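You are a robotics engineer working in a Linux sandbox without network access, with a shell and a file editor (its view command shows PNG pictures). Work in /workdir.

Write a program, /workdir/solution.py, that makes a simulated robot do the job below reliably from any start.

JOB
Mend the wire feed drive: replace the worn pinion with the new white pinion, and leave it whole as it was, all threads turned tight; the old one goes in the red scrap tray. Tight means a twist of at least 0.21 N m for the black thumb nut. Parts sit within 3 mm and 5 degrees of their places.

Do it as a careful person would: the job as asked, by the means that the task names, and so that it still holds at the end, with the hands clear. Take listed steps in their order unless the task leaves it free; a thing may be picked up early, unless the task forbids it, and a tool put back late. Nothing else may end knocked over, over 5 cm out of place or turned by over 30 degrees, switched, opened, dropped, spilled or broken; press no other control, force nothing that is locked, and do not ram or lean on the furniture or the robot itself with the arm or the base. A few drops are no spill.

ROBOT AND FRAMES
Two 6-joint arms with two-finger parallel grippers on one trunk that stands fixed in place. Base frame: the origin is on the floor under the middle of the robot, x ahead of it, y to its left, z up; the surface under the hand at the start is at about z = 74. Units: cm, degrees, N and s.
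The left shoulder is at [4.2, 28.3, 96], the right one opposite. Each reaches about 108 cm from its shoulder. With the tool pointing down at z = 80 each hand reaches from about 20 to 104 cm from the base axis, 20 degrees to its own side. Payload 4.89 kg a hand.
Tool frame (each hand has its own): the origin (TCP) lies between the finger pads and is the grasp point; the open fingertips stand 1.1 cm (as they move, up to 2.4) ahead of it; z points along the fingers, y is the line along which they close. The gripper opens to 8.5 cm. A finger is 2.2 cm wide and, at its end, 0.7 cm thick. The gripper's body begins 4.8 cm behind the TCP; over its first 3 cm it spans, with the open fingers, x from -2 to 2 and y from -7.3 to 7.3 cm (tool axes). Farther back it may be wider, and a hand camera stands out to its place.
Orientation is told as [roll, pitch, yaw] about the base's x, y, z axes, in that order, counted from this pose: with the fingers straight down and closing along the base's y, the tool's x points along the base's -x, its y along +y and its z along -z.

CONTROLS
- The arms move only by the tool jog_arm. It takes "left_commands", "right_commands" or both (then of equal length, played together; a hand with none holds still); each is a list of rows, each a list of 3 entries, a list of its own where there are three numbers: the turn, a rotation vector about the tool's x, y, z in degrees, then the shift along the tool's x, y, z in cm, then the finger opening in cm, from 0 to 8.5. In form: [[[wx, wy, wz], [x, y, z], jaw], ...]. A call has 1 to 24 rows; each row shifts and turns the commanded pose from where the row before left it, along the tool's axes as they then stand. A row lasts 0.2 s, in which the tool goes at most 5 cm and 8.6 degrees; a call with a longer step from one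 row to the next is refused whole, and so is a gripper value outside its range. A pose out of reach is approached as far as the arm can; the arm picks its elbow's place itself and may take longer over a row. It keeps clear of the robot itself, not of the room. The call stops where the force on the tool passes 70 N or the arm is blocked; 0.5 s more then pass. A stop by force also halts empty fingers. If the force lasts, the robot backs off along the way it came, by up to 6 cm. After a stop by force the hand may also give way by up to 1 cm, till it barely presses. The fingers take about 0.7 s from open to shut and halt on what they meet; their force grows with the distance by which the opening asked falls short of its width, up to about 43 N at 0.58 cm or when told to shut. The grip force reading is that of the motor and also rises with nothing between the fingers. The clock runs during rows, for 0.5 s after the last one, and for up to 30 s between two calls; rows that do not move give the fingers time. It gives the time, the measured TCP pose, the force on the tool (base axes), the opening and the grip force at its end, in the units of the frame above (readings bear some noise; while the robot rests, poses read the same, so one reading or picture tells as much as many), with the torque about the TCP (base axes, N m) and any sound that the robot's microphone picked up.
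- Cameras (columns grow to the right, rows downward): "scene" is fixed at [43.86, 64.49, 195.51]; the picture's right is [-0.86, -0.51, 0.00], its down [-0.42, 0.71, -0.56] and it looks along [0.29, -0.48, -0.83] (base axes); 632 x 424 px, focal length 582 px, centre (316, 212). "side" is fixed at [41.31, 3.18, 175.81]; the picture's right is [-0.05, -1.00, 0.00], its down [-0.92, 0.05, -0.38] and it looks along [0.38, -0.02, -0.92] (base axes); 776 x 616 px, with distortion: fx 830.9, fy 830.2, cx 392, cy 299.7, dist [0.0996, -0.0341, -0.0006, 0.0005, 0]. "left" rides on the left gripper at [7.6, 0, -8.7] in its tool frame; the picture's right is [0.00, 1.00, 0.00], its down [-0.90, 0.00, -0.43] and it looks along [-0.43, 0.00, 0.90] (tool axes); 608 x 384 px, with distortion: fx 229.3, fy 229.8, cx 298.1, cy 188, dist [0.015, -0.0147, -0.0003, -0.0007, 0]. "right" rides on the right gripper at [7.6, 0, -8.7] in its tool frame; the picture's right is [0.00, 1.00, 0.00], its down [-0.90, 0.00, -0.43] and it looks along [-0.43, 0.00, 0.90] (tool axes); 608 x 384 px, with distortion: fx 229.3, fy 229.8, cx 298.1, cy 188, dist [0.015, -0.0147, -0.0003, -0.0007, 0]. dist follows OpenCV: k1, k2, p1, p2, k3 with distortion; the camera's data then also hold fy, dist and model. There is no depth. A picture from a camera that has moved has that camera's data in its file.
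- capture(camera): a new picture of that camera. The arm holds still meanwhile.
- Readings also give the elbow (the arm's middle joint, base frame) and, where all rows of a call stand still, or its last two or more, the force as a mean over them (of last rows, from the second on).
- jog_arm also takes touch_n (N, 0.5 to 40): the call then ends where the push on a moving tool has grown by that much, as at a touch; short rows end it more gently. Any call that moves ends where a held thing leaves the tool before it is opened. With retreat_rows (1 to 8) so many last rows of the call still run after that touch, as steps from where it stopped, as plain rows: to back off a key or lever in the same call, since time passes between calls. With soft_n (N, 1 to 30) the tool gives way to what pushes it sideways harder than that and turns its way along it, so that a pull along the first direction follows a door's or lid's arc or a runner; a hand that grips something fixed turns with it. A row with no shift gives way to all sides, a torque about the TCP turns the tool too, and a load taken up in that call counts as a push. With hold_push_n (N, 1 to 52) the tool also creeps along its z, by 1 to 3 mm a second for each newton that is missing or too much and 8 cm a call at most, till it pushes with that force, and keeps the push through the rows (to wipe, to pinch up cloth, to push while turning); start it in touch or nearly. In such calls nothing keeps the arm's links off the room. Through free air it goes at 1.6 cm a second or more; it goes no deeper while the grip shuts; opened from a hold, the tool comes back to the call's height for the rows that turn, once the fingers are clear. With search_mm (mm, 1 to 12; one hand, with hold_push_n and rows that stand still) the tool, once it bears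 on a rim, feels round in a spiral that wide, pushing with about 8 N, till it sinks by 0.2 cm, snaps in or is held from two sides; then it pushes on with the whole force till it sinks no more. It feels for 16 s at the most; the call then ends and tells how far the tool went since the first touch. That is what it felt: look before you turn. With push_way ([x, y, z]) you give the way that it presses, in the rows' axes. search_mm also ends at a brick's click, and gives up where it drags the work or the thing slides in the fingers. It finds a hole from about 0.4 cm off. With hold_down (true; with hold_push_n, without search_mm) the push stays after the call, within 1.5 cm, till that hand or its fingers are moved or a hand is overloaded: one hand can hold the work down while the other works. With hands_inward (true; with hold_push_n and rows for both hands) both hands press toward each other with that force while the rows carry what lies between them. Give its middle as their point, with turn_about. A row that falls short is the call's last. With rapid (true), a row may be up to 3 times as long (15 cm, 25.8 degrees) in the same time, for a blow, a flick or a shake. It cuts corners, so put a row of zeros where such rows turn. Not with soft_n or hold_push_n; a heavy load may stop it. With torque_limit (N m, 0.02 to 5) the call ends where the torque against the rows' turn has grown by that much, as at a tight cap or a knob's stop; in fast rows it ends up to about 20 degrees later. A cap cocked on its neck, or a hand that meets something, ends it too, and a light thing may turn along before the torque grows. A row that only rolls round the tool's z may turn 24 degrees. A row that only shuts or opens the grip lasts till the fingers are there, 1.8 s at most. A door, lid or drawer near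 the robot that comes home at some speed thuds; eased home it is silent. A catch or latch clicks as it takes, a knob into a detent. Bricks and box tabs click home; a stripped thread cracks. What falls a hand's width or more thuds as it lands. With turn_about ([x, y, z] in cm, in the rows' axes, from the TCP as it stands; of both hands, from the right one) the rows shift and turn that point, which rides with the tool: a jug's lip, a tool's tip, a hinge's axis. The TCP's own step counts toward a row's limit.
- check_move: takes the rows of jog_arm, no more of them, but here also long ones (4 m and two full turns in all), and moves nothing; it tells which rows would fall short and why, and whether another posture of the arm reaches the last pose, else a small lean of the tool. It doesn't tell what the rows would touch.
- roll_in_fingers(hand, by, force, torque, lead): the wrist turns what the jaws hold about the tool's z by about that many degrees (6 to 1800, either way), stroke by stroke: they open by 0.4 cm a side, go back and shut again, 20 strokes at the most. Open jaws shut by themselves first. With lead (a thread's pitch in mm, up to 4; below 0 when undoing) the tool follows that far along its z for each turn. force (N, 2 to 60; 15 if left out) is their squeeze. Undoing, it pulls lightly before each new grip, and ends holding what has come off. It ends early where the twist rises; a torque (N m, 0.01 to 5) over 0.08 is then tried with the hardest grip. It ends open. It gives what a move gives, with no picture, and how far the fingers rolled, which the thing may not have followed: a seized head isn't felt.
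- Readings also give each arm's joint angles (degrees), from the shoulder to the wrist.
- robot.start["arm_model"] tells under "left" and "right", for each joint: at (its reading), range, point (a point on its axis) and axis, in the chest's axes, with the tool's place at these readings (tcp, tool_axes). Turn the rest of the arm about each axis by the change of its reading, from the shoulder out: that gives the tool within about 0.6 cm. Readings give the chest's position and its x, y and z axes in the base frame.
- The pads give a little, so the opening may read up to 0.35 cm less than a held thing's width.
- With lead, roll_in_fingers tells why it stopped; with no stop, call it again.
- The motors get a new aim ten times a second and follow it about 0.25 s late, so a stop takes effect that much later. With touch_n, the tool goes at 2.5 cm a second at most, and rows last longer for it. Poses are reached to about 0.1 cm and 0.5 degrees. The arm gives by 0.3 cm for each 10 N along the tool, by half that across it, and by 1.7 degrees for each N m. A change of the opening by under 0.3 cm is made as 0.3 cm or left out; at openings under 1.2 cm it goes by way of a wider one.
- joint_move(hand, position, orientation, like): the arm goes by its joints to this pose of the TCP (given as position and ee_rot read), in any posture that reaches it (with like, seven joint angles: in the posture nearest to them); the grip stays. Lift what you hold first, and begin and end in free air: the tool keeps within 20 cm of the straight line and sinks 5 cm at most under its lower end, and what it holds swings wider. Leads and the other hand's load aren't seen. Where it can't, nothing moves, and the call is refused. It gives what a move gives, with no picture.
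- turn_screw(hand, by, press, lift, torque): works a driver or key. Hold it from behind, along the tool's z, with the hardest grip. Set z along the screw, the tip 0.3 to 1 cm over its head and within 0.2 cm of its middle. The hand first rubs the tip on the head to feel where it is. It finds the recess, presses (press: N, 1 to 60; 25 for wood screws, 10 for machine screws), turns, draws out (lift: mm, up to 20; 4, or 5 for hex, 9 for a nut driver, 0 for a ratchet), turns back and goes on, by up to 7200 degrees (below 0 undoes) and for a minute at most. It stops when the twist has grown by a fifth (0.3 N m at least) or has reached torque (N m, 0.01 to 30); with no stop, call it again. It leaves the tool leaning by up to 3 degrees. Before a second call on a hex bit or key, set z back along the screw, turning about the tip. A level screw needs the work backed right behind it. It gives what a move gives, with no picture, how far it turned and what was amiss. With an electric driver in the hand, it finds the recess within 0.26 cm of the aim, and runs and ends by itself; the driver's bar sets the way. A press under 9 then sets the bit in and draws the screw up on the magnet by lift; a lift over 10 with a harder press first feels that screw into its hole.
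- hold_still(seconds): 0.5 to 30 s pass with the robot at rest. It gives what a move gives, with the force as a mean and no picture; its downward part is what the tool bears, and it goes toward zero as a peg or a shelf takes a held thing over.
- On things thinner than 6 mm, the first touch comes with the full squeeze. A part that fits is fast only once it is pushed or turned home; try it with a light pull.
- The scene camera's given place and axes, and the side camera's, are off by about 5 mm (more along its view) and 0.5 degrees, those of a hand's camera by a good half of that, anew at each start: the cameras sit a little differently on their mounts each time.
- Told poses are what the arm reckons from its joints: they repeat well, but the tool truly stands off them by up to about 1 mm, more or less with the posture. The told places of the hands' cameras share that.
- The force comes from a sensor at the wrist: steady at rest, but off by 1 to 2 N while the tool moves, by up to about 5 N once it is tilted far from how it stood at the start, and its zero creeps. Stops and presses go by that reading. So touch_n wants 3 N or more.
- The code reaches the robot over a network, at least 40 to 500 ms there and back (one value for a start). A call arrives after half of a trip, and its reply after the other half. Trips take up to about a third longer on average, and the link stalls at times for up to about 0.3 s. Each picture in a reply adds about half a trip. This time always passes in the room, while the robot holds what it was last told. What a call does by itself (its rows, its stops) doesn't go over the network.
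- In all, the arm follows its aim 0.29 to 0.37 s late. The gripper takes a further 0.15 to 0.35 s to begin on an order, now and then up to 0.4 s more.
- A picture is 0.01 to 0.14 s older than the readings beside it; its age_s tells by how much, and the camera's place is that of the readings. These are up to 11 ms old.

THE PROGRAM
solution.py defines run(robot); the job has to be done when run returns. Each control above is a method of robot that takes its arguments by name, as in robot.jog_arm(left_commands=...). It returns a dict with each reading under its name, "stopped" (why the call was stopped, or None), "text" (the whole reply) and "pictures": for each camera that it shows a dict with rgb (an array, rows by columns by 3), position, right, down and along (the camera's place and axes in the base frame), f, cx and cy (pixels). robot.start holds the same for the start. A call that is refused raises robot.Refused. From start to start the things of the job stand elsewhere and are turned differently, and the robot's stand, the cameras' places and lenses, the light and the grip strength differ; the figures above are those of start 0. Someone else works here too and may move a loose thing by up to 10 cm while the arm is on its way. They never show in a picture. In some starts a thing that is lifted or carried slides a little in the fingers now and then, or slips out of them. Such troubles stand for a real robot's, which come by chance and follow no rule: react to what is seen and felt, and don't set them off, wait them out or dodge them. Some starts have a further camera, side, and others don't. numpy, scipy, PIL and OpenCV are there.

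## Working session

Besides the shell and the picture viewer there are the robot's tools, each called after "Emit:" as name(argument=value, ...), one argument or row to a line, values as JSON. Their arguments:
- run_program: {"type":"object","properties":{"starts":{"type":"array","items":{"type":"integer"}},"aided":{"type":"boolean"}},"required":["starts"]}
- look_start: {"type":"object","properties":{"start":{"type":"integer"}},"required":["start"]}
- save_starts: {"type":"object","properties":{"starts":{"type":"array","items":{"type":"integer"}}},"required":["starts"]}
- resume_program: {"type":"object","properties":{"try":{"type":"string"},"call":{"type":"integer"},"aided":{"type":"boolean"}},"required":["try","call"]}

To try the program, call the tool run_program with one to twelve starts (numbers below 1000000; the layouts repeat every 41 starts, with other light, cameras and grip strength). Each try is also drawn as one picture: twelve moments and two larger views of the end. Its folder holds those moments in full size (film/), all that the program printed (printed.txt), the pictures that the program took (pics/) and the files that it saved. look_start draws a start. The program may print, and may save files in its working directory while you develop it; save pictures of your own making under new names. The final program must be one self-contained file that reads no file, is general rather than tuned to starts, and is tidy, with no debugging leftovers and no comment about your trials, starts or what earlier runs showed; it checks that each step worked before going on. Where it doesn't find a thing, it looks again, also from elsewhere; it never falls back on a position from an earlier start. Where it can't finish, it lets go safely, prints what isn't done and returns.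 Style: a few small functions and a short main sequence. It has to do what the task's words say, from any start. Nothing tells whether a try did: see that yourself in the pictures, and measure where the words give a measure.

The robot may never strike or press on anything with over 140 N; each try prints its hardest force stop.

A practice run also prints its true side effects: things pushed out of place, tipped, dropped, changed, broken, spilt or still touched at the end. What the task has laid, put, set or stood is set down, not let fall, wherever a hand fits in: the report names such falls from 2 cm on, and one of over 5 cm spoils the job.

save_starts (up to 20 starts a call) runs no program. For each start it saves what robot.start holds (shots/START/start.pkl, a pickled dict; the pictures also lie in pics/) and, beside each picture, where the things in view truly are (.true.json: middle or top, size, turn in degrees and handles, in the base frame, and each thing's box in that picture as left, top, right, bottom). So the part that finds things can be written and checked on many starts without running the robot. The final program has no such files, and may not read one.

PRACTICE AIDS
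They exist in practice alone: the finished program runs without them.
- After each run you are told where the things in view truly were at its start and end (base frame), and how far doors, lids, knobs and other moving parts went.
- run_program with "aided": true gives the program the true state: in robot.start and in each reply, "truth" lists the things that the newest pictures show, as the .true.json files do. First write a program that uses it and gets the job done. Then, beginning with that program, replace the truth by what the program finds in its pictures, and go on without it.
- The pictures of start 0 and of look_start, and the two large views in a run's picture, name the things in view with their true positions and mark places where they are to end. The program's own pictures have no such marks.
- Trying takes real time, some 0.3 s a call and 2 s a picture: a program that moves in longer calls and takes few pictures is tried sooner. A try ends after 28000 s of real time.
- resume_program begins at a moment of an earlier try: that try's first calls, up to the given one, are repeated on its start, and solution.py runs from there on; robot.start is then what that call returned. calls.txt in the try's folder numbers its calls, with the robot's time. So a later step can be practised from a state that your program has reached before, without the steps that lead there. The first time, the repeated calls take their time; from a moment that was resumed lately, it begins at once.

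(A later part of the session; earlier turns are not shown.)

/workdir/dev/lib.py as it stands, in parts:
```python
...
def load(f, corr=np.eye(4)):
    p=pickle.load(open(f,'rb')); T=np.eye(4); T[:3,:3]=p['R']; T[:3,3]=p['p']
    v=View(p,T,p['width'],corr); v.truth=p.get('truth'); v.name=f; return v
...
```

```bash
cd /workdir && cat src/d_find.py src/e_act.py src/z_job.py; cat dev/hooks.py dev/lib.py
```

```text
# ------------------------------------------------------------------- finding

FINGERTIPS = 2.38   # shut, ahead of the tool's origin
SEARCH = [(-8, 0, 0), (0, 18, 0), (0, -18, 0), (8, 14, -90), (8, -14, 90), (-20, 14, 0), (-20, -14, 0), (4, 34, 0)]


def survey(arm, bench, places):
    """Wide views of the table from these places, one after the other."""
    for x, y in places:
        yield arm.look_from(hand_pose(x, y, bench.table + 32, pitch=-15), bench.table + TRAVEL)


def drive_in(view, shape):
    """The drive's pose if the view shows it, going by its red bar."""
    guesses = [raised(T, TABLE) @ pose(yaw=turn) for T, length, width in view.patches("red", TABLE + BAR_TOP, 3.5)
               if 8.5 < length < 12.5 and width < 6.5 for turn in (0, 180)]
    fits = [fit([view], shape, T, (1, 1, 0.5, 0, 0, 10), (9, 7, 5, 4, 3, 2, 2)) for T in guesses]
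    fits = [(found.sum(), T) for T, _, found in fits if len(found) > 150 and found.mean() > 0.35]
    note("drive_in", [(round(a), numbers(T)) for a, T in fits])  #DEV
    return max(fits, key=lambda pair: pair[0])[1] if fits else None


def tray_in(view, table):
    """The tray's pose if the view shows it whole."""
    for T, length, width in view.patches("red", table + 3, 1.0):
        corners = apply(T, [[-5, -7, 0], [-5, 7, 0], [5, -7, 0], [5, 7, 0]])
        if 12.5 < length < 17.5 and 8.5 < width < 13 and view.shows(corners, []).all():
            return fit([view], TRAY, raised(T, table), (1, 1, 0, 0, 0, 8), (9, 6, 4, 3, 2))[0]
    return None


def calibrate(arm, shape, T, spread, yaws):
    """Looks at a thing from all sides to learn both where it is and where the camera sits on the hand."""
    x, y, z = T[:3, 3]
    views = [arm.look_from(hand_pose(x, y + 2.5 * (-1) ** k, z + TRAVEL + 0.5, yaw), z + TRAVEL) for k, yaw in enumerate(yaws)]
    T, correction, found = fit(views, shape, T, (*spread, 0.3, 0.3, 0.3, 0.4, 0.4, 0.4), (12, 9, 7, 5, 4, 3, 2, 2, 2))
    note("calibrate", numbers(T), numbers(correction), found.mean(), len(found))  #DEV
    if found.mean() < 0.35:
        raise Trouble(f"the {arm.side} camera's views do not agree")
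    arm.correction = arm.correction @ correction
    return T, views


def find_drive(arm, bench):
    """Finds the drive by eye and its height by touch."""
    shape = whole_drive(bench.parts)
    for view in survey(arm, bench, [(66, 12), (66, 32), (66, -8), (54, 12), (76, 22)]):
        T = drive_in(view, shape)
        if T is not None:
            break
    else:
        raise Trouble("the drive was not found")
    bench.tray = tray_in(view, TABLE)
    T, views = calibrate(arm, shape, raised(T, TABLE), (1, 1, 0, 0, 0, 3), (-135, -45, 45, 130))
    arm.jaw = 0.0
    tips_on_bar = T @ hand_pose(0, 0, BAR_TOP + FINGERTIPS)
    arm.travel(pose(z=2) @ tips_on_bar, TABLE + TRAVEL)
    if not arm.feel(pose(z=-2) @ tips_on_bar, 4):
        raise Trouble("the drive was not felt where it was seen")
    T = pose(z=arm.tool[2, 3] - tips_on_bar[2, 3]) @ T
    bench.drive, correction, _ = fit(views, shape, T, (1, 1, 0, 0, 0, 3, 0.5, 0.5, 0.5, 0.4, 0.4, 0.4), (5, 3, 2, 2, 2))
    note("drive", numbers(bench.drive), numbers(correction))  #DEV
    arm.correction = views[0].correction @ correction
    for part in bench.parts:
        if part.seated:
            part.pose = bench.drive @ part.seat


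def colour_share(view, part, T, others):
    """How much of the part, were it at T, shows its colour."""
    corners = view.project(apply(T, edges(part.shape)[0]))
    low, high = np.clip([corners.min(0), corners.max(0)], 0, view.size - 1).astype(int)
    pixels = np.mgrid[low[0]:high[0] + 1, low[1]:high[1] + 1].reshape(2, -1).T
    rays = view.rays(pixels)
    x, y = pixels[view.depth([(part.shape, T)], rays, -0.05) < view.depth([view.hand, *others], rays)].T
    return view.colours[part.colour][y, x].mean() if len(x) > 30 else 0.0


def guesses(view, bench, part):
    """Poses that the part may have, going by the patches of its colour."""
    span = np.ptp(edges(part.shape)[0], axis=0).max()
    middle = np.mean([edges(part.shape)[0].min(0), edges(part.shape)[0].max(0)], axis=0)
    for level in (0, PLATE_TOP):
        for T, length, _ in view.patches(part.colour, bench.table + level + middle[2], 0.6):
            before_card = apply(inv(bench.drive), T[:3, 3])[0] < 20
            if 0.55 * span < length < 1.8 * span and bench.over_drive(T) == (level > 0) and before_card:
                for turn in [0] if len(part.turns) > 1 else range(0, 360, 30):
                    yield T @ pose(yaw=turn) @ pose(*-middle)


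def part_in(view, bench, part):
    """The part's pose if the view shows it."""
    others = bench.bodies(but=part)
    known = [] if part.pose is None else [part.pose, bench.drive @ part.seat]
    best, best_score = None, 0.0
    for guess in [*known, *guesses(view, bench, part)]:
        if not view.shows(guess[None, :3, 3], []).all():
            continue
        T, _, found = fit([view], part.shape, guess, (0.5, 0.5, 0.03, 0, 0, 15 * (len(part.turns) < 3)), (7, 5, 3, 2, 2, 2), others)
        score, share = (found - 0.25).sum(), colour_share(view, part, T, others)
        taken = any(p is not part and p.pose is not None and norm((p.pose - T)[:3, 3]) < 0.5 for p in bench.parts)
        note("  guess", part.name, numbers(T), len(found), round(found.mean(), 2) if len(found) else 0, round(score), round(share, 2), taken)  #DEV
        if score > best_score and found.mean() > 0.4 and share > 0.5 and not taken:
            best, best_score = T, score
    return best


def find(arm, bench, part):
    """Finds a loose part: where it was last, or else all round the drive. Ends with a look from right above it."""
    z = bench.table + TRAVEL
    last = [] if part.pose is None else [(*part.pose[:2, 3], z, yaw) for yaw in (0, 90)]
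    around = [(*apply(bench.drive, (x, y, 0))[:2], z + 10, yaw) for x, y, yaw in SEARCH]
    for place in last + around:
        for _ in range(3):
            T = part_in(arm.look_from(hand_pose(*place), z), bench, part)
            if T is None:
                break
            part.pose = T
            if apart(T, pose(*place)) < 2.5 and place[2] == z:
                note("found", part.name, numbers(inv(bench.drive) @ T))  #DEV
                return
            place = (*T[:2, 3], z, place[3])
    raise Trouble(f"the {part.name} was not found")


def free_place(arm, bench, radius, toward):
    """A bare place on the mat in front of the drive, as near to the given point as may be."""
    spots = [bench.drive @ pose(x, y) for x in np.arange(-29, -12.9, 2) for y in np.arange(-20, 20.1, 2)]
    spots.sort(key=lambda T: apart(T, toward))
    ring = np.mgrid[-1:1.01:0.1, -1:1.01:0.1, 0:1].reshape(3, -1).T
    ring = ring[norm(ring, axis=1) <= 1] * radius
    for y in (0, -12, 12):
        view = arm.look_from(bench.drive @ hand_pose(-16, y, TRAVEL + 8), bench.table + TRAVEL)
        for T in spots:
            if view.sample(view.colours["mat"], apply(T, ring)).min() > 0.5 and view.shows(apply(T, ring), []).all():
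                return T
    raise Trouble("there is no bare place on the table")


# ------------------------------------------------------------------ handling

TRIES = 8
LEAD, THREAD = 0.125, 2200      # of the nuts: cm a turn, and degrees from first thread to tight
TIGHT = 0.30                    # N m
STROKE = (-140, 130)            # the yaws between which the hand turns a nut
WOBBLE = [(0, 0), (0.16, 0), (-0.16, 0), (0, 0.16), (0, -0.16), (0.3, 0), (-0.3, 0)]


def yaw_of(T):
    return numbers(T)[5]


def best_grasp(bench, part):
    """The tool's pose for taking the part: clear of all else, and turned as little as may be."""
    if part.seated:
        return part.pose @ part.grip
    usual = yaw_of(bench.drive @ part.seat @ part.grip @ DOWN)
    near = [body for body in bench.obstacles(but=part) if gap(part.body, [body]) < 13]

    def merit(tool):
        yaw = yaw_of(tool @ DOWN)
        room = gap((gripper(part.opening), tool), near) if near else 1.0
        return min(room, 1.0) - abs(yaw - usual) / 1000 - (abs(yaw) > 135)

    return max((part.pose @ pose(yaw=turn) @ part.grip for turn in part.turns), key=merit)


def close_on(arm, bench, part, tool):
    """Brings the open fingers down around the part and shuts them."""
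    arm.jaw = part.opening
    above = CLEAR if bench.over_drive(tool, 2) else part.height + 1
    arm.travel(raised(tool, max(bench.table + above + FINGERTIPS, tool[2, 3] + 1)), bench.table + TRAVEL)
    arm.feel(tool, 8)
    if arm.tool[2, 3] > tool[2, 3] + 0.3:
        raise Trouble(f"the fingers met something over the {part.name}")
    arm.grip(0.0)
    if abs(arm.width - part.width) > 0.3:
        raise Trouble(f"the fingers missed the {part.name}")


def lift(arm, bench, part, tool):
    """Draws the gripped part up, off its post if it is on one."""
    arm.part, arm.hold = part, inv(tool) @ part.pose
    part.seated = False
    if bench.over_drive(part.pose):
        if arm.feel(pose(z=part.travel + 0.3) @ arm.tool, 30):
            raise Trouble(f"the {part.name} does not come off")


def pick(arm, bench, part):
    tool = best_grasp(bench, part)
    close_on(arm, bench, part, tool)
    lift(arm, bench, part, tool)


def carry(arm, bench, goal):
    """Carries the held part to a pose: high over the drive and low elsewhere."""
    start = arm.tool @ arm.hold
    way = []
    for here, there in ((start, goal), (goal, start)):
        leg = [raised(here, max(here[2, 3], bench.table + 4.5))]
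        if bench.over_drive(here, 7.5) or not in_front(bench, here):
            leg = [raised(here, max(here[2, 3], bench.table + CLEAR))]
            if in_front(bench, there):
                x, y, _ = apply(inv(bench.drive), here[:3, 3])
                leg.append(pose(*(bench.drive[:3, 0] * min(0, -9 - x))) @ leg[0])
        way.append(leg)
    arm.move(*[T @ inv(arm.hold) for T in [*way[0], *way[1][::-1], goal]])


def in_front(bench, T):
    return apply(inv(bench.drive), T[:3, 3])[0] < -12


def held_at(arm, place):
    """The held part's pose at a place, turned as the part allows so that the hand turns least."""
    return min((place @ pose(yaw=turn) for turn in arm.part.turns),
               key=lambda T: abs(yaw_of(T @ inv(arm.hold) @ DOWN) - yaw_of(arm.part.grip @ DOWN)))


def release(arm):
    part = arm.part
    part.pose = arm.tool @ arm.hold
    arm.grip(part.opening)
    arm.move(pose(z=part.height + 0.5) @ arm.tool)


def set_down(arm, bench, place):
    """Lowers the held part onto a place until it stands there."""
    part, place = arm.part, held_at(arm, place)
    carry(arm, bench, pose(z=1.5) @ place)
    if not arm.feel(pose(z=-0.8) @ place @ inv(arm.hold), 4):
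        raise Trouble(f"the {part.name} met no ground")
    note("set down", part.name, "height", (arm.tool @ arm.hold - place)[2, 3].round(2))  #DEV
    release(arm)
    part.pose = place


def slide_in_fingers(arm, bench):
    """How far the held part has slid in the fingers, going by a picture."""
    part, T = arm.part, arm.tool @ arm.hold
    view = arm.look()
    fits = [fit([view], part.shape, pose(z=z) @ T, (0.03, 0.03, 0.5, 0, 0, 0), (4, 3, 2, 2)) for z in (0, -0.5, 0.5)]
    seen, _, found = max(fits, key=lambda result: result[2].sum())
    note("in hand", part.name, numbers(inv(T) @ seen), found.mean().round(2), len(found))  #DEV
    return abs((seen - T)[2, 3])


def insert(arm, bench, seat, depth, force):
    """Threads the held part onto its post and lowers it to within depth of its seat."""
    part = arm.part
    tool = seat @ inv(arm.hold)
    hover = pose(z=part.travel + 0.5) @ tool
    carry(arm, bench, hover @ arm.hold)
    if slide_in_fingers(arm, bench) > 0.3:
        raise Trouble(f"the {part.name} has slid in the fingers")
    for x, y in WOBBLE:
        arm.move(hover @ pose(x, y))
        arm.feel(pose(z=-0.8) @ tool @ pose(x, y), 8)
        height = (arm.tool - tool)[2, 3]
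        note("insert", part.name, (x, y), "height", height.round(2), arm.heard)  #DEV
        if height < depth:
            return tool
        arm.move(raised(arm.tool, hover[2, 3]))
    raise Trouble(f"the {part.name} does not go onto its post")


def take_new_grip(arm, nut, yaw):
    arm.grip(nut.opening)
    arm.spin(arm.yaw - yaw)
    arm.grip(0.0)


def unscrew(arm, bench, nut):
    """Turns a nut back, stroke by stroke, until a light pull lifts it."""
    tool = hand_pose(*(nut.pose @ nut.grip)[:3, 3], STROKE[0])
    close_on(arm, bench, nut, tool)
    turned = 0.0
    while turned < 2 * THREAD:
        turned -= arm.spin(STROKE[0] - STROKE[1], LEAD * (turned < THREAD))
        level = arm.tool
        if turned > 0.85 * THREAD:
            if not arm.feel(pose(z=0.7) @ level, 6):
                note("unscrewed", turned)  #DEV
                nut.pose = arm.tool @ inv(nut.grip)
                arm.part, arm.hold, nut.seated = nut, inv(nut.grip), False
                return
            arm.move(level)
        take_new_grip(arm, nut, STROKE[0])
    raise Trouble(f"the {nut.name} does not come off its thread")


def twist_up(arm, zero):
    """Turns on in small steps while the nut resists. Tells whether it got tight."""
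    curve = []  #DEV
    for _ in range(9):
        arm.play([np.eye(4)] * 2)
        curve.append(round(arm.twist - zero, 2)); note("  twist", arm.yaw, curve)  #DEV
        if arm.twist - zero > TIGHT:
            return True
        if arm.twist - zero < 0.08:
            return False
        arm.spin(4)
    return False


def screw_on(arm, nut, zero):
    """Turns the nut that is held on its stud until it is tight."""
    arm.part, turned = None, 0.0
    while turned < 2 * THREAD:
        fast = turned < 0.72 * THREAD
        turned += arm.spin(arm.yaw - STROKE[0], LEAD * (turned < THREAD), 24 if fast else 8, torque_limit=0.2)
        note("stroke", round(turned), arm.stopped and arm.stopped[:40], arm.twist, arm.width, arm.tool[2, 3])  #DEV
        if (arm.stopped or not fast) and twist_up(arm, zero):
            return
        take_new_grip(arm, nut, STROKE[1])
    raise Trouble(f"the {nut.name} does not get tight")


def let_go(arm, bench):
    """Frees the hand: what it holds is set down, if that can be done."""
    try:
        if arm.part:
            set_down(arm, bench, arm.part.parking)
    except Trouble as trouble:
        print(trouble)
    arm.grip(max(arm.width + 1.0, 2.8) if arm.width < 7 else 8.5)
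    arm.play(arm.steps([raised(arm.tool, bench.table + TRAVEL)], 2.0))


def persist(step, arm, bench, *things):
    """Does a step, and again after any trouble."""
    for _ in range(TRIES):
        try:
            note("==", step.__name__, [getattr(t, "name", "") for t in things])  #DEV
            return step(arm, bench, *things)
        except Trouble as trouble:
            print(trouble)
            note("TROUBLE", trouble, numbers(inv(bench.drive) @ arm.tool @ DOWN) if bench.drive is not None else "")  #DEV
            let_go(arm, bench)
    raise Trouble(f"gave up after {TRIES} tries")


# ------------------------------------------------------------------- the job

def take_off(arm, bench, part):
    """Takes a part off the drive and leaves it standing on the table."""
    if part.parking is None:
        radius = np.abs(edges(part.shape)[0][:, :2]).max(0) + (3.2, 2.8)
        toward = pose(62, -5) if part.colour == "brown" else bench.drive @ pose(-17, 2)
        part.parking = free_place(arm, bench, (*radius, 0), toward)
    if not part.seated:
        find(arm, bench, part)
        if not bench.over_drive(part.pose) and part.colour != "brown":
            return
    if part.seated and part.colour == "black":
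        unscrew(arm, bench, part)
    else:
        pick(arm, bench, part)
    set_down(arm, bench, part.parking)


def put_on(arm, bench, part):
    """Fetches a part and makes it fast in its seat."""
    find(arm, bench, part)
    if part.parking is None:
        part.parking = part.pose
    pick(arm, bench, part)
    seat = held_at(arm, bench.drive @ part.seat)
    if part.colour == "black":
        seat = hand_pose(*(seat @ part.grip)[:3, 3], STROKE[1]) @ arm.hold
        zero = arm.twist
        insert(arm, bench, seat, 0.95, 8)
        screw_on(arm, part, zero)
        arm.part = part
    elif part.colour == "blue":
        tool = insert(arm, bench, seat, 0.55, 8)
        arm.feel(pose(z=-1.5) @ tool, 25)
        note("cap", arm.heard, (arm.tool - tool)[2, 3])  #DEV
    else:
        insert(arm, bench, seat, 0.35, 8)
    release(arm)
    part.pose, part.seated = seat, True


def scrap(arm, bench, part):
    """Stands a part in the tray."""
    x, y = (bench.tray if bench.tray is not None else bench.drive @ pose(0, -30))[:2, 3]
    for view in survey(arm, bench, [(x - 8, y), (x - 8, y - 15), (x - 8, y + 15), (x - 20, y)]):
        bench.tray = tray_in(view, bench.table)
        if bench.tray is not None:
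            break
    else:
        raise Trouble("the tray was not found")
    find(arm, bench, part)
    pick(arm, bench, part)
    carry(arm, bench, held_at(arm, bench.tray @ pose(z=CLEAR)))
    tray = tray_in(arm.look(), bench.table)
    note("tray", numbers(bench.tray), None if tray is None else numbers(tray))  #DEV
    set_down(arm, bench, (bench.tray if tray is None else tray) @ pose(z=TRAY_FLOOR))


def stand_by(arm, bench):
    """Takes the hand out of the other's way."""
    side = 1 if arm.side == "left" else -1
    arm.travel(hand_pose(52, 45 * side, bench.table + 33), bench.table + TRAVEL + 5)


def run(robot):
    left, right = Arm(robot, "left"), Arm(robot, "right")
    old, new = make_parts()
    bench = Bench([*old, new])
    worn = old[-1]
    try:
        stand_by(right, bench)
        persist(find_drive, left, bench)
        for part in old:
            persist(take_off, left, bench, part)
        stand_by(left, bench)
        worn.pose, _ = calibrate(right, worn.shape, worn.pose, (0.3, 0.3, 0, 0, 0, 0), (-90, 0, 90))
        persist(scrap, right, bench, worn)
        stand_by(right, bench)
        for part in [new, *old[-2::-1]]:
            persist(put_on, left, bench, part)
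        stand_by(left, bench)
        print("done")
    except Trouble as trouble:
        print("not done:", trouble)
import pickle, time
np.set_printoptions(precision=2, suppress=True, linewidth=200)
_LOG = open("log.txt", "w"); _T = [0.0]; _N = [0]
def note(*a):
    print("%6.1f" % _T[0], *a, file=_LOG, flush=True)
def trace(arm, options):
    r = arm.reply; _T[0] = r["time"]
    note("      .", arm.side[0], numbers(arm.tool @ DOWN), "w", arm.width, "F", r[arm.side + "_force"], "T", arm.twist, options or "", (arm.stopped or "")[:60], arm.heard or "")
def keep_view(arm, picture):
    _N[0] += 1; p = {k: v for k, v in picture.items() if k != "rgb"}
    p.update(tool=arm.tool, width=arm.width, correction=arm.correction, jpg=cv2.imencode(".png", picture["rgb"])[1], part=arm.part and arm.part.name)
    pickle.dump(p, open("v%03d.pkl" % _N[0], "wb")); note("view", _N[0])


import sys,glob,pickle,os,json
os.environ['OMP_NUM_THREADS']='1'; os.environ['OPENBLAS_NUM_THREADS']='1'
sys.path.insert(0,'/workdir/dev')
for _f in sorted(glob.glob('/workdir/src/[0a-y]_*.py')): exec(compile(open(_f).read(),_f,'exec'))
np.set_printoptions(precision=3,suppress=True,linewidth=200)
def load(f, corr=np.eye(4)):
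    p=pickle.load(open(f,'rb')); T=np.eye(4); T[:3,:3]=p['R']; T[:3,3]=p['p']
    v=View(p,T,p['width'],corr); v.truth=p.get('truth'); v.name=f; return v
def overlay(v, bodies, crop=None, sc=4, others=(), gain=1, text=''):
    im=np.clip(v.rgb*gain,0,255).astype(np.uint8)
    x0,y0,x1,y1=crop or (0,0,im.shape[1],im.shape[0])
    im=cv2.resize(im[y0:y1,x0:x1],None,fx=sc,fy=sc,interpolation=cv2.INTER_CUBIC)
    for k,(shape,T) in enumerate(bodies):
        pts=v.match(shape,T,[b for j,b in enumerate(bodies) if j!=k]+list(others),1)[0]
        for u in v.project(apply(T,pts)): cv2.circle(im,(int(round((u[0]-x0+.5)*sc-.5)),int(round((u[1]-y0+.5)*sc-.5))),1,(255,0,255),-1)
    cv2.putText(im,text,(3,14),0,.45,(255,255,0))
    return im
def around(v,T,r=40):
    c=np.clip(v.project(apply(T,[[0,0,1]]))[0].astype(int),r,v.size-r); return (c[0]-r,c[1]-r,c[0]+r,c[1]+r)
def tile(ims, cols, out):
    h=max(i.shape[0] for i in ims); w=max(i.shape[1] for i in ims)
    M=np.zeros((-(-len(ims)//cols)*h,cols*w,3),np.uint8)
    for k,i in enumerate(ims): M[(k//cols)*h:(k//cols)*h+i.shape[0],(k%cols)*w:(k%cols)*w+i.shape[1]]=i
    cv2.imwrite(out,M[...,::-1])
def labels(v):
    im=np.full(v.rgb.shape,(255,0,255),np.uint8)
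    for k,c in dict(mat=(0,110,0),steel=(128,128,128),black=(0,0,0),white=(255,255,255),red=(255,0,0),brass=(255,220,0),brown=(150,70,0),blue=(0,0,255)).items(): im[v.colours[k]]=c
    return im
VERBOSE=[True]
def note(*a):
    if VERBOSE[0]: print(*a)
def lv(run,n):
    p=pickle.load(open(f'/workdir/runs/{run}/v{n:03d}.pkl','rb')); p['rgb']=cv2.imdecode(p['jpg'],1)
    v=View(p,p['tool'],p['width'],p['correction']); v.tool=p['tool']; v.name=f'{run}/{n}'; return v
```

View /workdir/start0/pics/000_side.png

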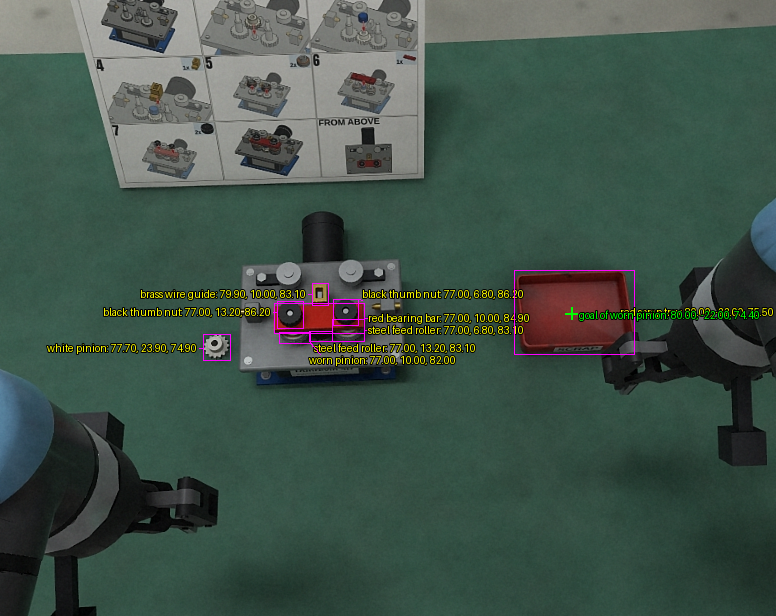

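```bash
cd /workdir; ls runs | tail -20; ls runs/012_start42 | head -20; ls runs/012_start42/film
```

```text
003_start0
004_start0
005_start0
006_start0
007_start0
008_start0
009_start0
010_start1
010_start14
010_start2
010_start29
010_start3
010_start33
010_start7
010_start9
011_start0
012_start42
012_start43
012_start44
012_start45
calls.txt
film
film.png
log.txt
pics
printed.txt
solution.py
v001.pkl
v002.pkl
v003.pkl
v004.pkl
v005.pkl
v006.pkl
v007.pkl
v008.pkl
v009.pkl
v010.pkl
v011.pkl
v012.pkl
v013.pkl
00_0s.png
01_58s.png
02_98s.png
03_162s.png
04_226s.png
05_367s.png
06_513s.png
07_743s.png
08_868s.png
09_1069s.png
10_1251s.png
11_1464s.png
```

```bash
cd /workdir && grep -v '^ *[0-9.]*       \.' runs/012_start42/log.txt | grep -v guess | grep -v ' view ' | cut -c1-170 | head -150
```

```text
   2.3 == find_drive []
   4.4 drive_in [(628, array([71.61, -5.07, 73.89,  0.  ,  0.  ,  0.19]))]
  20.8 calibrate [71.98 -5.1  74.    0.    0.    0.19] [-0.14  0.16 -0.09 -0.45  0.21  0.03] 0.7894638088530773 3580
  28.6 drive [71.99 -5.1  74.02  0.    0.    0.15] [-0.14  0.17 -0.11 -0.43  0.2   0.06]
  28.6 == take_off ['right thumb nut']
 111.1 unscrewed 2160.6
 116.0 TROUBLE the right thumb nut slipped from the fingers [-16.91   1.99   5.43  -0.2    0.2   -0.05]
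 119.6 == take_off ['right thumb nut']
 121.1 found right thumb nut [-16.45   1.39  -0.     0.     0.   -89.92]
 121.1 == take_off ['left thumb nut']
 202.3 unscrewed 2161.6000000000004
 210.8 set down left thumb nut height 0.15
 213.6 == take_off ['bearing bar']
 233.6 set down bearing bar height -0.02
 236.4 == take_off ['right feed roller']
 259.9 set down right feed roller height 0.1
 262.6 == take_off ['left feed roller']
 283.9 TROUBLE the left feed roller slipped from the fingers [-13.06  -3.92   5.35   0.2   -0.1   90.15]
 287.4 == take_off ['left feed roller']
 291.1 found left feed roller [-12.85  -3.83   1.47   0.1    0.2    0.15]
 291.1 == take_off ['wire guide']
 310.3 set down wire guide height 0.05
 313.1 == take_off ['cap']
 332.6 set down cap height -0.08
 335.4 == take_off ['worn pinion']
 358.7 set down worn pinion height -0.05
 379.4 calibrate [ 59.06 -19.03  74.02   0.     0.     0.15] [-0.15 -0.2  -0.14  0.17 -0.14 -0.02] 0.6800468985698309 437
 379.4 == scrap ['worn pinion']
 386.7 found worn pinion [-13.   -13.85   0.     0.     0.    -0.  ]
 398.9 tray [ 75.23 -37.09  74.02   0.     0.     0.05] [ 74.94 -36.68  74.02   0.     0.     1.48]
 403.4 set down worn pinion height 0.02
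 411.3 == put_on ['white pinion']
 418.1 found white pinion [ 5.12 17.63  0.    0.    0.   -0.12]
 430.4 in hand white pinion [-0.01 -0.01  0.12 -0.    0.   -0.  ] 0.51 75
 435.6 insert white pinion (0, 0) height -0.11 None
 438.4 == put_on ['cap']
 442.5 found cap [-17.08  -8.02  -0.     0.     0.    -0.  ]
 451.2 TROUBLE the fingers missed the cap [-17.08  -7.93   2.49   0.2   -0.1   90.25]
 455.0 == put_on ['cap']
 460.5 found cap [-20.51 -14.5   -0.     0.     0.   -89.97]
 472.7 in hand cap [-0.   -0.01  0.07 -0.    0.   -0.  ] 0.69 36
 476.8 insert cap (0, 0) height -0.04 snap
 478.9 cap None -0.03999999999999204
 481.6 == put_on ['wire guide']
 485.7 found wire guide [-21.11  11.84  -0.     0.     0.     0.33]
 496.2 in hand wire guide [-0.   -0.04 -0.07  0.    0.    0.  ] 0.66 104
 501.0 insert wire guide (0, 0) height 0.08 None
 503.8 == put_on ['left feed roller']
 506.3 found left feed roller [-12.43  -3.87  -0.     0.     0.   -59.84]
 518.1 in hand left feed roller [ 0.   -0.03 -0.05 -0.    0.    0.  ] 0.79 158
 524.5 insert left feed roller (0, 0) height 0.06 None
 527.3 == put_on ['right feed roller']
 531.2 found right feed roller [-15.09   7.95   0.     0.     0.    -0.  ]
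 543.0 in hand right feed roller [-0.   -0.01  0.07 -0.    0.   -0.  ] 0.72 155
 549.5 insert right feed roller (0, 0) height 0.02 None
 552.0 == put_on ['bearing bar']
 555.9 found bearing bar [-23.03  -4.    -0.     0.     0.    -0.5 ]
 567.7 in hand bearing bar [-0.03  0.01 -0.05 -0.    0.    0.  ] 0.79 130
 572.6 insert bearing bar (0, 0) height 0.01 None
 575.4 == put_on ['left thumb nut']
 579.3 found left thumb nut [-21.07   5.87  -0.     0.     0.   -90.04]
 592.2 in hand left thumb nut [-0.02  0.    0.13  0.    0.    0.  ] 0.54 64
 595.5 insert left thumb nut (0, 0) height 0.77 None
 598.6 stroke 270 None 0.01 2.64 88.7
 607.8 stroke 541 None 0.04 2.81 88.59
 616.6 stroke 811 None 0.02 2.68 88.47
 625.8 stroke 1082 None 0.02 2.81 88.36
 634.6 stroke 1352 None 0.01 2.68 88.24
 643.8 stroke 1622 None 0.02 2.81 88.09
 657.8 stroke 1893 None 0.04 2.68 87.98
 658.9   twist -140.4 [-0.04]
 672.8 stroke 2162 None 0.1 2.81 88.02
 673.9   twist -140.0 [0.02]
 680.9 stroke 2171 stopped in row 3 (left hand): the torque -0.19 2.68 88.09
 682.0   twist 121.4 [-0.03]
 686.6 stroke 2174 stopped in row 2 (left hand): the torque -0.16 2.72 88.1
 687.7   twist 127.6 [-0.09]
 692.5 stroke 2183 stopped in row 3 (left hand): the torque -0.2 2.68 88.11
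 693.6   twist 121.2 [-0.21]
 698.2 stroke 2185 stopped in row 2 (left hand): the torque -0.16 2.72 88.11
 699.5   twist 128.2 [-0.05]
 704.0 stroke 2198 stopped in row 3 (left hand): the torque -0.23 2.68 88.11
 705.0   twist 117.8 [-0.08]
 709.2 stroke 2200 stopped in row 2 (left hand): the torque -0.16 2.72 88.12
 710.3   twist 128.9 [-0.17]
 715.0 stroke 2211 stopped in row 3 (left hand): the torque -0.22 2.68 88.13
 716.1   twist 118.9 [-0.15]
 720.9 stroke 2213 stopped in row 2 (left hand): the torque -0.18 2.76 88.13
 722.0   twist 128.6 [-0.18]
 726.6 stroke 2216 stopped in row 3 (left hand): the torque -0.1 2.68 88.13
 727.7   twist 127.5 [-0.15]
 732.2 stroke 2223 stopped in row 3 (left hand): the torque -0.14 2.68 88.16
 733.4   twist 124.1 [-0.05]
 738.0 stroke 2233 stopped in row 3 (left hand): the torque -0.21 2.68 88.16
 739.1   twist 120.2 [-0.07]
 743.5 stroke 2235 stopped in row 2 (left hand): the torque -0.15 2.72 88.18
 744.6   twist 128.5 [-0.1]
 749.2 stroke 2247 stopped in row 3 (left hand): the torque -0.23 2.68 88.18
 750.3   twist 118.7 [-0.16]
 754.7 stroke 2249 stopped in row 2 (left hand): the torque -0.2 2.76 88.19
 755.8   twist 128.7 [-0.19]
 760.6 stroke 2260 stopped in row 3 (left hand): the torque -0.21 2.68 88.19
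 761.8   twist 118.9 [-0.15]
 766.5 stroke 2262 stopped in row 2 (left hand): the torque -0.17 2.72 88.2
 767.6   twist 128.2 [-0.08]
 772.2 stroke 2264 stopped in row 2 (left hand): the torque -0.11 2.68 88.21
 773.3   twist 128.1 [-0.05]
 777.9 stroke 2273 stopped in row 3 (left hand): the torque -0.17 2.68 88.21
 779.0   twist 121.4 [-0.06]
 783.6 stroke 2275 stopped in row 2 (left hand): the torque -0.15 2.72 88.21
 784.7   twist 128.8 [-0.08]
 789.5 stroke 2285 stopped in row 3 (left hand): the torque -0.2 2.68 88.19
 790.6   twist 120.3 [-0.09]
 795.3 stroke 2288 stopped in row 2 (left hand): the torque -0.11 2.68 88.21
 796.4   twist 127.9 [-0.06]
 801.2 stroke 2298 stopped in row 3 (left hand): the torque -0.2 2.68 88.21
 802.3   twist 120.3 [-0.16]
 806.8 stroke 2301 stopped in row 2 (left hand): the torque -0.14 2.72 88.25
 807.8   twist 127.9 [-0.1]
 812.5 stroke 2311 stopped in row 3 (left hand): the torque -0.19 2.68 88.26
 813.5   twist 120.8 [-0.12]
 818.1 stroke 2313 stopped in row 2 (left hand): the torque -0.13 2.68 88.25
 819.2   twist 128.2 [-0.14]
 824.0 stroke 2322 stopped in row 3 (left hand): the torque -0.18 2.68 88.26
 825.1   twist 121.0 [-0.08]
 829.6 stroke 2325 stopped in row 2 (left hand): the torque -0.15 2.72 88.27
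 830.7   twist 127.6 [-0.14]
 835.5 stroke 2336 stopped in row 3 (left hand): the torque -0.2 2.68 88.27
 836.6   twist 120.0 [-0.18]
 841.2 stroke 2338 stopped in row 2 (left hand): the torque -0.12 2.68 88.31
 842.3   twist 128.6 [-0.09]
 847.1 stroke 2345 stopped in row 3 (left hand): the torque -0.15 2.68 88.31
 848.2   twist 123.2 [-0.04]
 853.2 stroke 2358 stopped in row 3 (left hand): the torque -0.23 2.68 88.32
 854.4   twist 118.3 [-0.06]
 859.0 stroke 2361 stopped in row 3 (left hand): the torque -0.15 2.72 88.34
 860.1   twist 127.2 [-0.17]
 864.8 stroke 2372 stopped in row 3 (left hand): the torque -0.22 2.68 88.32
 865.9   twist 120.1 [-0.12]
 870.3 stroke 2376 stopped in row 3 (left hand): the torque -0.14 2.68 88.35
 871.4   twist 126.6 [-0.06]
 876.0 stroke 2384 stopped in row 3 (left hand): the torque -0.19 2.68 88.36
 877.1   twist 121.9 [-0.05]
 881.8 stroke 2397 stopped in row 3 (left hand): the torque -0.25 2.68 88.36
 882.9   twist 117.7 [-0.18]
 887.3 stroke 2398 stopped in row 2 (left hand): the torque -0.17 2.76 88.39
 888.4   twist 129.4 [-0.08]
 892.8 stroke 2400 stopped in row 2 (left hand): the torque -0.12 2.72 88.4
 893.8   twist 128.8 [-0.1]
 898.6 stroke 2409 stopped in row 3 (left hand): the torque -0.16 2.68 88.4
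```

View /workdir/runs/012_start42/film.png

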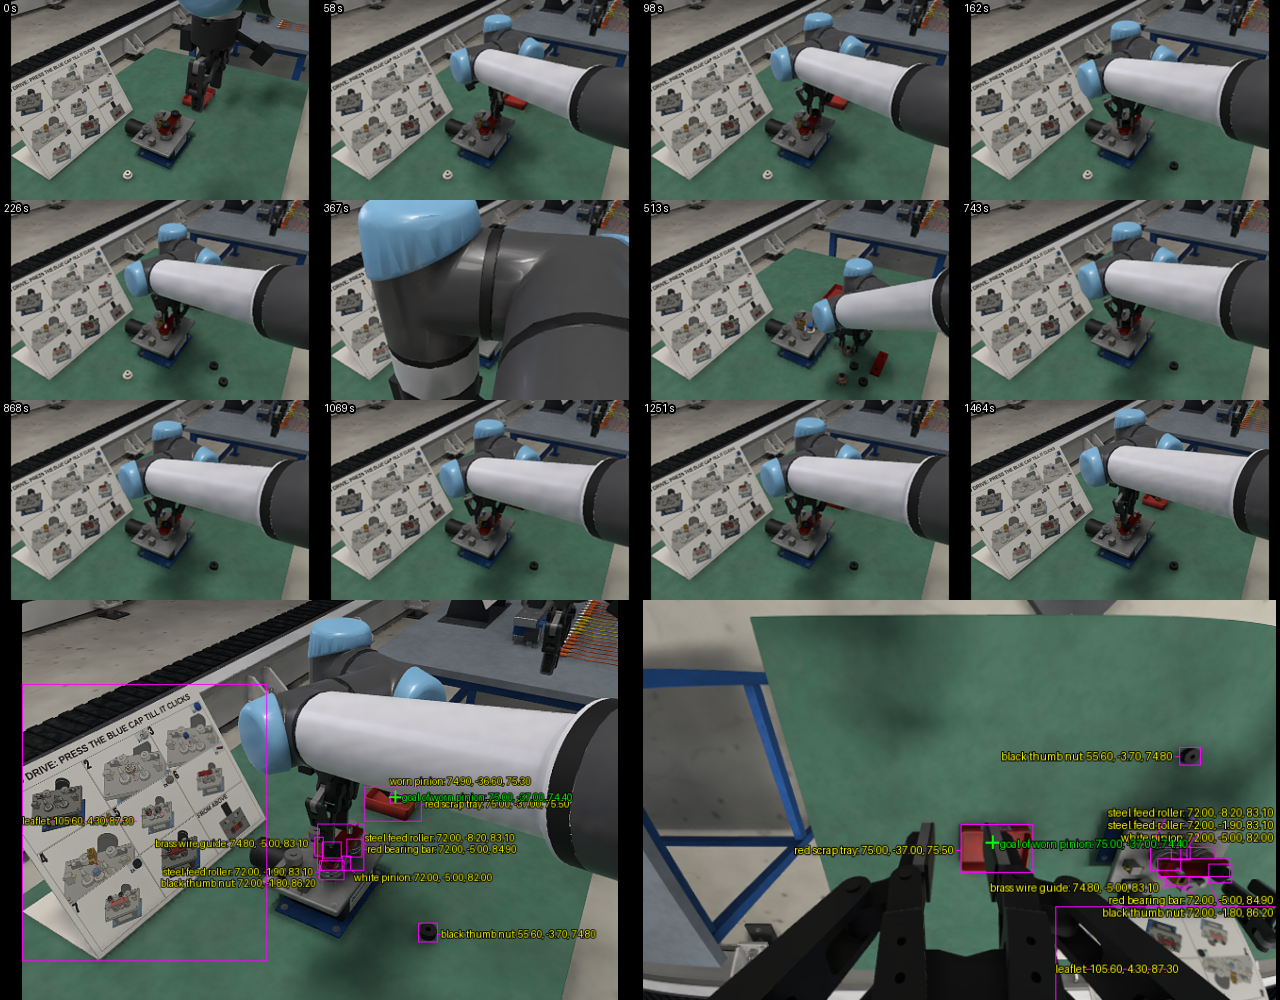

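```bash
cd /workdir && awk '$1>=411 && $1<=505' runs/012_start42/log.txt | grep -v guess | cut -c1-190 | head -90; python - <<'E'
import pickle
s=pickle.load(open('/workdir/shots/0/start.pkl','rb'))
for j in s['arm_model']['left']['joints'] if 'joints' in s['arm_model']['left'] else s['arm_model']['left'].items(): print(j)
E
cat shots/0/pics/*side*.true.json | head -c 2500
```

```text
 411.3       . r [ 51.95 -45.03 106.96  -0.2   -0.2   -0.1 ] w 2.81 F [0.1, -0.4, 0.2] T -0.01   
 411.3 == put_on ['white pinion']
 415.2       . l [ 64.02  -5.17 101.5    0.     0.     0.  ] w 8.53 F [-0.6, 0.2, -0.5] T 0.01   
 415.2 view 22
 418.1       . l [76.88 12.51 91.47  0.    0.    0.1 ] w 8.53 F [-0.5, 0.3, -0.2] T 0.02   
 418.1 view 23
 418.1 found white pinion [ 5.12 17.63  0.    0.    0.   -0.12]
 423.5       . l [ 77.04  12.52  79.29   0.1    0.   114.  ] w 2.84 F [-0.3, 0.1, 0.1] T 0.02   
 425.6       . l [ 77.08  12.51  77.31   0.1    0.   114.  ] w 2.84 F [-0.6, 0.1, 0.0] T 0.04 {'touch_n': 8}  
 427.1       . l [ 77.08  12.51  77.32   0.1    0.   114.  ] w 1.84 F [-0.6, -0.3, 0.1] T 0.04   
 430.4       . l [71.91 -5.11 87.72 -0.3   0.   90.2 ] w 1.84 F [-0.2, 0.2, 0.0] T 0.04   
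 430.4 view 24
 430.4 in hand white pinion [-0.01 -0.01  0.12 -0.    0.   -0.  ] 0.51 75
 432.0       . l [71.96 -5.08 87.71  0.2   0.3  90.2 ] w 1.84 F [-0.5, 0.0, -0.1] T 0.01   
 435.6       . l [71.99 -5.09 84.33  0.1  -0.2  90.2 ] w 1.84 F [-0.5, -0.1, 0.2] T 0.01 {'touch_n': 8} stopped in row 14 (left hand): the force on the tool changed 
 435.6 insert white pinion (0, 0) height -0.11 None
 436.9       . l [71.99 -5.09 84.33  0.1  -0.2  90.2 ] w 2.81 F [-0.8, 0.1, -0.2] T 0.01   
 438.4       . l [71.99 -5.1  86.74  0.1  -0.2  90.2 ] w 2.81 F [-0.7, -0.1, -0.5] T 0.0   
 438.4 == put_on ['cap']
 442.5       . l [ 54.97 -13.09  91.45   0.    -0.3    0.  ] w 8.53 F [-0.5, 0.2, -0.2] T -0.01   
 442.5 view 25
 442.5 found cap [-17.08  -8.02  -0.     0.     0.    -0.  ]
 447.4       . l [ 54.83 -13.21  78.66   0.2   -0.1   89.9 ] w 2.76 F [-0.6, -0.2, 0.3] T 0.02   
 449.7       . l [ 54.92 -13.08  76.5    0.2   -0.1   90.4 ] w 2.76 F [-0.2, -0.2, 0.0] T 0.01 {'touch_n': 8}  
 451.2       . l [ 54.93 -13.07  76.51   0.2   -0.1   90.4 ] w 0.0 F [-0.4, -0.1, -0.2] T 0.0   
 451.2 TROUBLE the fingers missed the cap [-17.08  -7.93   2.49   0.2   -0.1   90.25]
 452.7       . l [ 54.93 -13.07  76.51   0.2   -0.1   90.4 ] w 2.81 F [-0.2, -0.3, -0.1] T 0.01   
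 455.0       . l [ 54.9  -13.07  91.51   0.2   -0.1   90.4 ] w 2.81 F [-0.4, 0.2, -0.6] T 0.0   
 455.0 == put_on ['cap']
 458.6       . l [ 54.92 -13.21  91.57   0.1   -0.1   -0.4 ] w 8.53 F [-0.2, 0.0, -0.3] T 0.02   
 458.6 view 26
 460.5       . l [ 51.51 -19.66  91.53   0.1   -0.1    0.2 ] w 8.53 F [-0.4, 0.5, -0.4] T 0.01   
 460.5 view 27
 460.5 found cap [-20.51 -14.5   -0.     0.     0.   -89.97]
 465.2       . l [ 51.54 -19.71  78.67  -0.1    0.2   90.3 ] w 2.81 F [-0.5, 0.1, -0.1] T 0.04   
 467.5       . l [ 51.51 -19.63  76.46  -0.1    0.3   90.3 ] w 2.81 F [-0.4, 0.4, -0.6] T 0.03 {'touch_n': 8}  
 469.0       . l [ 51.5  -19.62  76.42  -0.1    0.3   89.8 ] w 1.88 F [-0.4, 0.2, 0.0] T 0.03   
 472.7       . l [71.94 -5.05 87.27  0.2  -0.2  90.3 ] w 1.88 F [-0.4, 0.3, 0.3] T 0.01   
 472.7 view 28
 472.7 in hand cap [-0.   -0.01  0.07 -0.    0.   -0.  ] 0.69 36
 474.3       . l [71.98 -5.17 87.26  0.2  -0.2  90.3 ] w 1.88 F [-0.6, 0.1, 0.1] T 0.02   
 476.8       . l [72.01 -5.12 85.5   0.    0.3  90.3 ] w 1.88 F [0.0, -1.9, -0.6] T 0.01 {'touch_n': 8} stopped in row 9 (left hand): the force on the tool changed  snap
 476.8 insert cap (0, 0) height -0.04 snap
 478.9       . l [72.   -5.13 85.5  -0.2   0.1  89.9 ] w 1.88 F [-1.5, 0.1, 2.4] T 0.01 {'touch_n': 25} stopped in row 5 (left hand): the force on the tool changed  
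 478.9 cap None -0.03999999999999204
 480.1       . l [72.04 -5.07 85.43 -0.2   0.1  89.9 ] w 2.76 F [-0.4, 0.0, 0.1] T 0.0   
 481.6       . l [72.06 -5.08 87.16 -0.2   0.1  89.9 ] w 2.76 F [-0.6, 0.0, -1.0] T -0.02   
 481.6 == put_on ['wire guide']
 485.7       . l [50.9   6.83 91.62  0.4   0.1   0.3 ] w 8.53 F [-0.3, 0.1, -0.3] T 0.0   
 485.7 view 29
 485.7 found wire guide [-21.11  11.84  -0.     0.     0.     0.33]
 488.3       . l [50.85  6.65 79.67  0.    0.    0.3 ] w 3.0 F [-0.4, 0.2, -0.1] T 0.04   
 490.8       . l [50.9   6.63 77.09  0.    0.    0.3 ] w 3.0 F [-0.3, 0.2, -0.2] T 0.02 {'touch_n': 8}  
 492.5       . l [50.89  6.63 77.1   0.    0.    0.3 ] w 1.8 F [-0.3, 0.5, 0.0] T 0.02   
 496.2       . l [75.45 -4.97 87.86 -0.2  -0.1   0.3 ] w 1.8 F [-0.8, -0.1, -0.8] T 0.04   
 496.2 view 30
 496.2 in hand wire guide [-0.   -0.04 -0.07  0.    0.    0.  ] 0.66 104
 497.8       . l [75.41 -5.11 87.83 -0.2  -0.1   0.3 ] w 1.8 F [-0.6, 0.2, -0.9] T 0.03   
 501.0       . l [75.4  -5.06 85.1   0.2   0.1   0.3 ] w 1.8 F [-0.5, 0.9, 1.0] T 0.02 {'touch_n': 8} stopped in row 13 (left hand): the force on the tool changed 
 501.0 insert wire guide (0, 0) height 0.08 None
 502.3       . l [75.4  -5.06 85.1   0.2   0.1   0.3 ] w 3.0 F [-0.4, 0.2, -0.4] T 0.03   
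 503.8       . l [75.42 -5.11 87.94  0.2   0.1   0.3 ] w 3.0 F [-0.4, 0.2, -0.4] T -0.02   
 503.8 == put_on ['left feed roller']
('at', [7.37, -2.18, 0.0, 98.6, 96.49, 90.01, 7.34])
('range', [[-170.0, 170.0], [-95.0, 112.0], [0.0, 0.0], [2.0, 164.0], [-66.0, 273.0], [-170.0, 170.0], [-175.0, 175.0]])
('point', [[6.0, 42.0, 0.0], [4.23, 28.31, 0.0], [4.23, 28.31, 0.0], [4.31, 41.51, 42.47], [42.94, 36.52, 38.08], [41.31, 23.92, 38.08], [51.24, 22.64, 28.09]])
('axis', [[0.0, 0.0, -1.0], [0.1283, 0.9917, 0.0], [0.0, 0.0, 0.0], [0.1283, 0.9917, 0.0], [-0.1283, -0.9917, 0.0], [0.9917, -0.1283, 0.0011], [-0.0011, 0.0, 1.0]])
('slides', [False, False, False, False, False, False, False])
('tcp', [51.26, 22.64, 13.89])
('tool_axes', [[-1.0, 0.0005, -0.0011], [0.0005, 1.0, 0.0], [0.0011, 0.0, -1.0]])
{"time_s": 0.0, "things": [{"name": "white pinion", "centre": [77.7, 23.9, 74.9], "size": [3.0, 3.0, 1.9], "yaw": 141.0, "tilt": 0, "foot_top_z": [74.0, 75.9], "box": [203, 334, 230, 360]}, {"name": "brass wire guide", "centre": [79.9, 10.0, 83.1], "size": [1.8, 3.5, 2.3], "yaw": -90.0, "tilt": 0, "foot_top_z": [82.0, 84.3], "box": [312, 283, 328, 305]}, {"name": "red bearing bar", "centre": [77.0, 10.0, 84.9], "size": [10.4, 3.0, 1.0], "yaw": -90.0, "tilt": 0, "foot_top_z": [84.4, 85.4], "box": [274, 303, 364, 333]}, {"name": "steel feed roller", "centre": [77.0, 13.2, 83.1], "size": [4.0, 3.8, 2.4], "yaw": -90.0, "tilt": 0, "foot_top_z": [81.9, 84.3], "box": [279, 332, 310, 343]}, {"name": "steel feed roller", "centre": [77.0, 6.8, 83.1], "size": [4.0, 3.8, 2.4], "yaw": -90.0, "tilt": 0, "foot_top_z": [81.9, 84.3], "box": [332, 319, 364, 341]}, {"name": "black thumb nut", "centre": [77.0, 13.2, 86.2], "size": [2.8, 2.7, 1.6], "yaw": -90.0, "tilt": 0, "foot_top_z": [85.4, 87.0], "box":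 [277, 301, 303, 328]}, {"name": "black thumb nut", "centre": [77.0, 6.8, 86.2], "size": [2.8, 2.7, 1.6], "yaw": -90.0, "tilt": 0, "foot_top_z": [85.4, 87.0], "box": [333, 299, 358, 325]}, {"name": "worn pinion", "centre": [77.0, 10.0, 82.0], "size": [3.0, 3.0, 1.9], "yaw": -90.0, "tilt": 0, "foot_top_z": [81.1, 83.0], "box": [309, 331, 332, 341]}, {"name": "scrap", "top": [80.0, -22.0, 74.4], "size": [13.4, 9.4], "yaw": -90.0}, {"name": "red scrap tray", "centre": [80.0, -22.0, 75.5], "size": [14.0, 10.0, 3.0], "yaw": -90.0, "tilt": 0, "foot_top_z": [74.0, 77.0], "box": [514, 270, 634, 354]}]}
```

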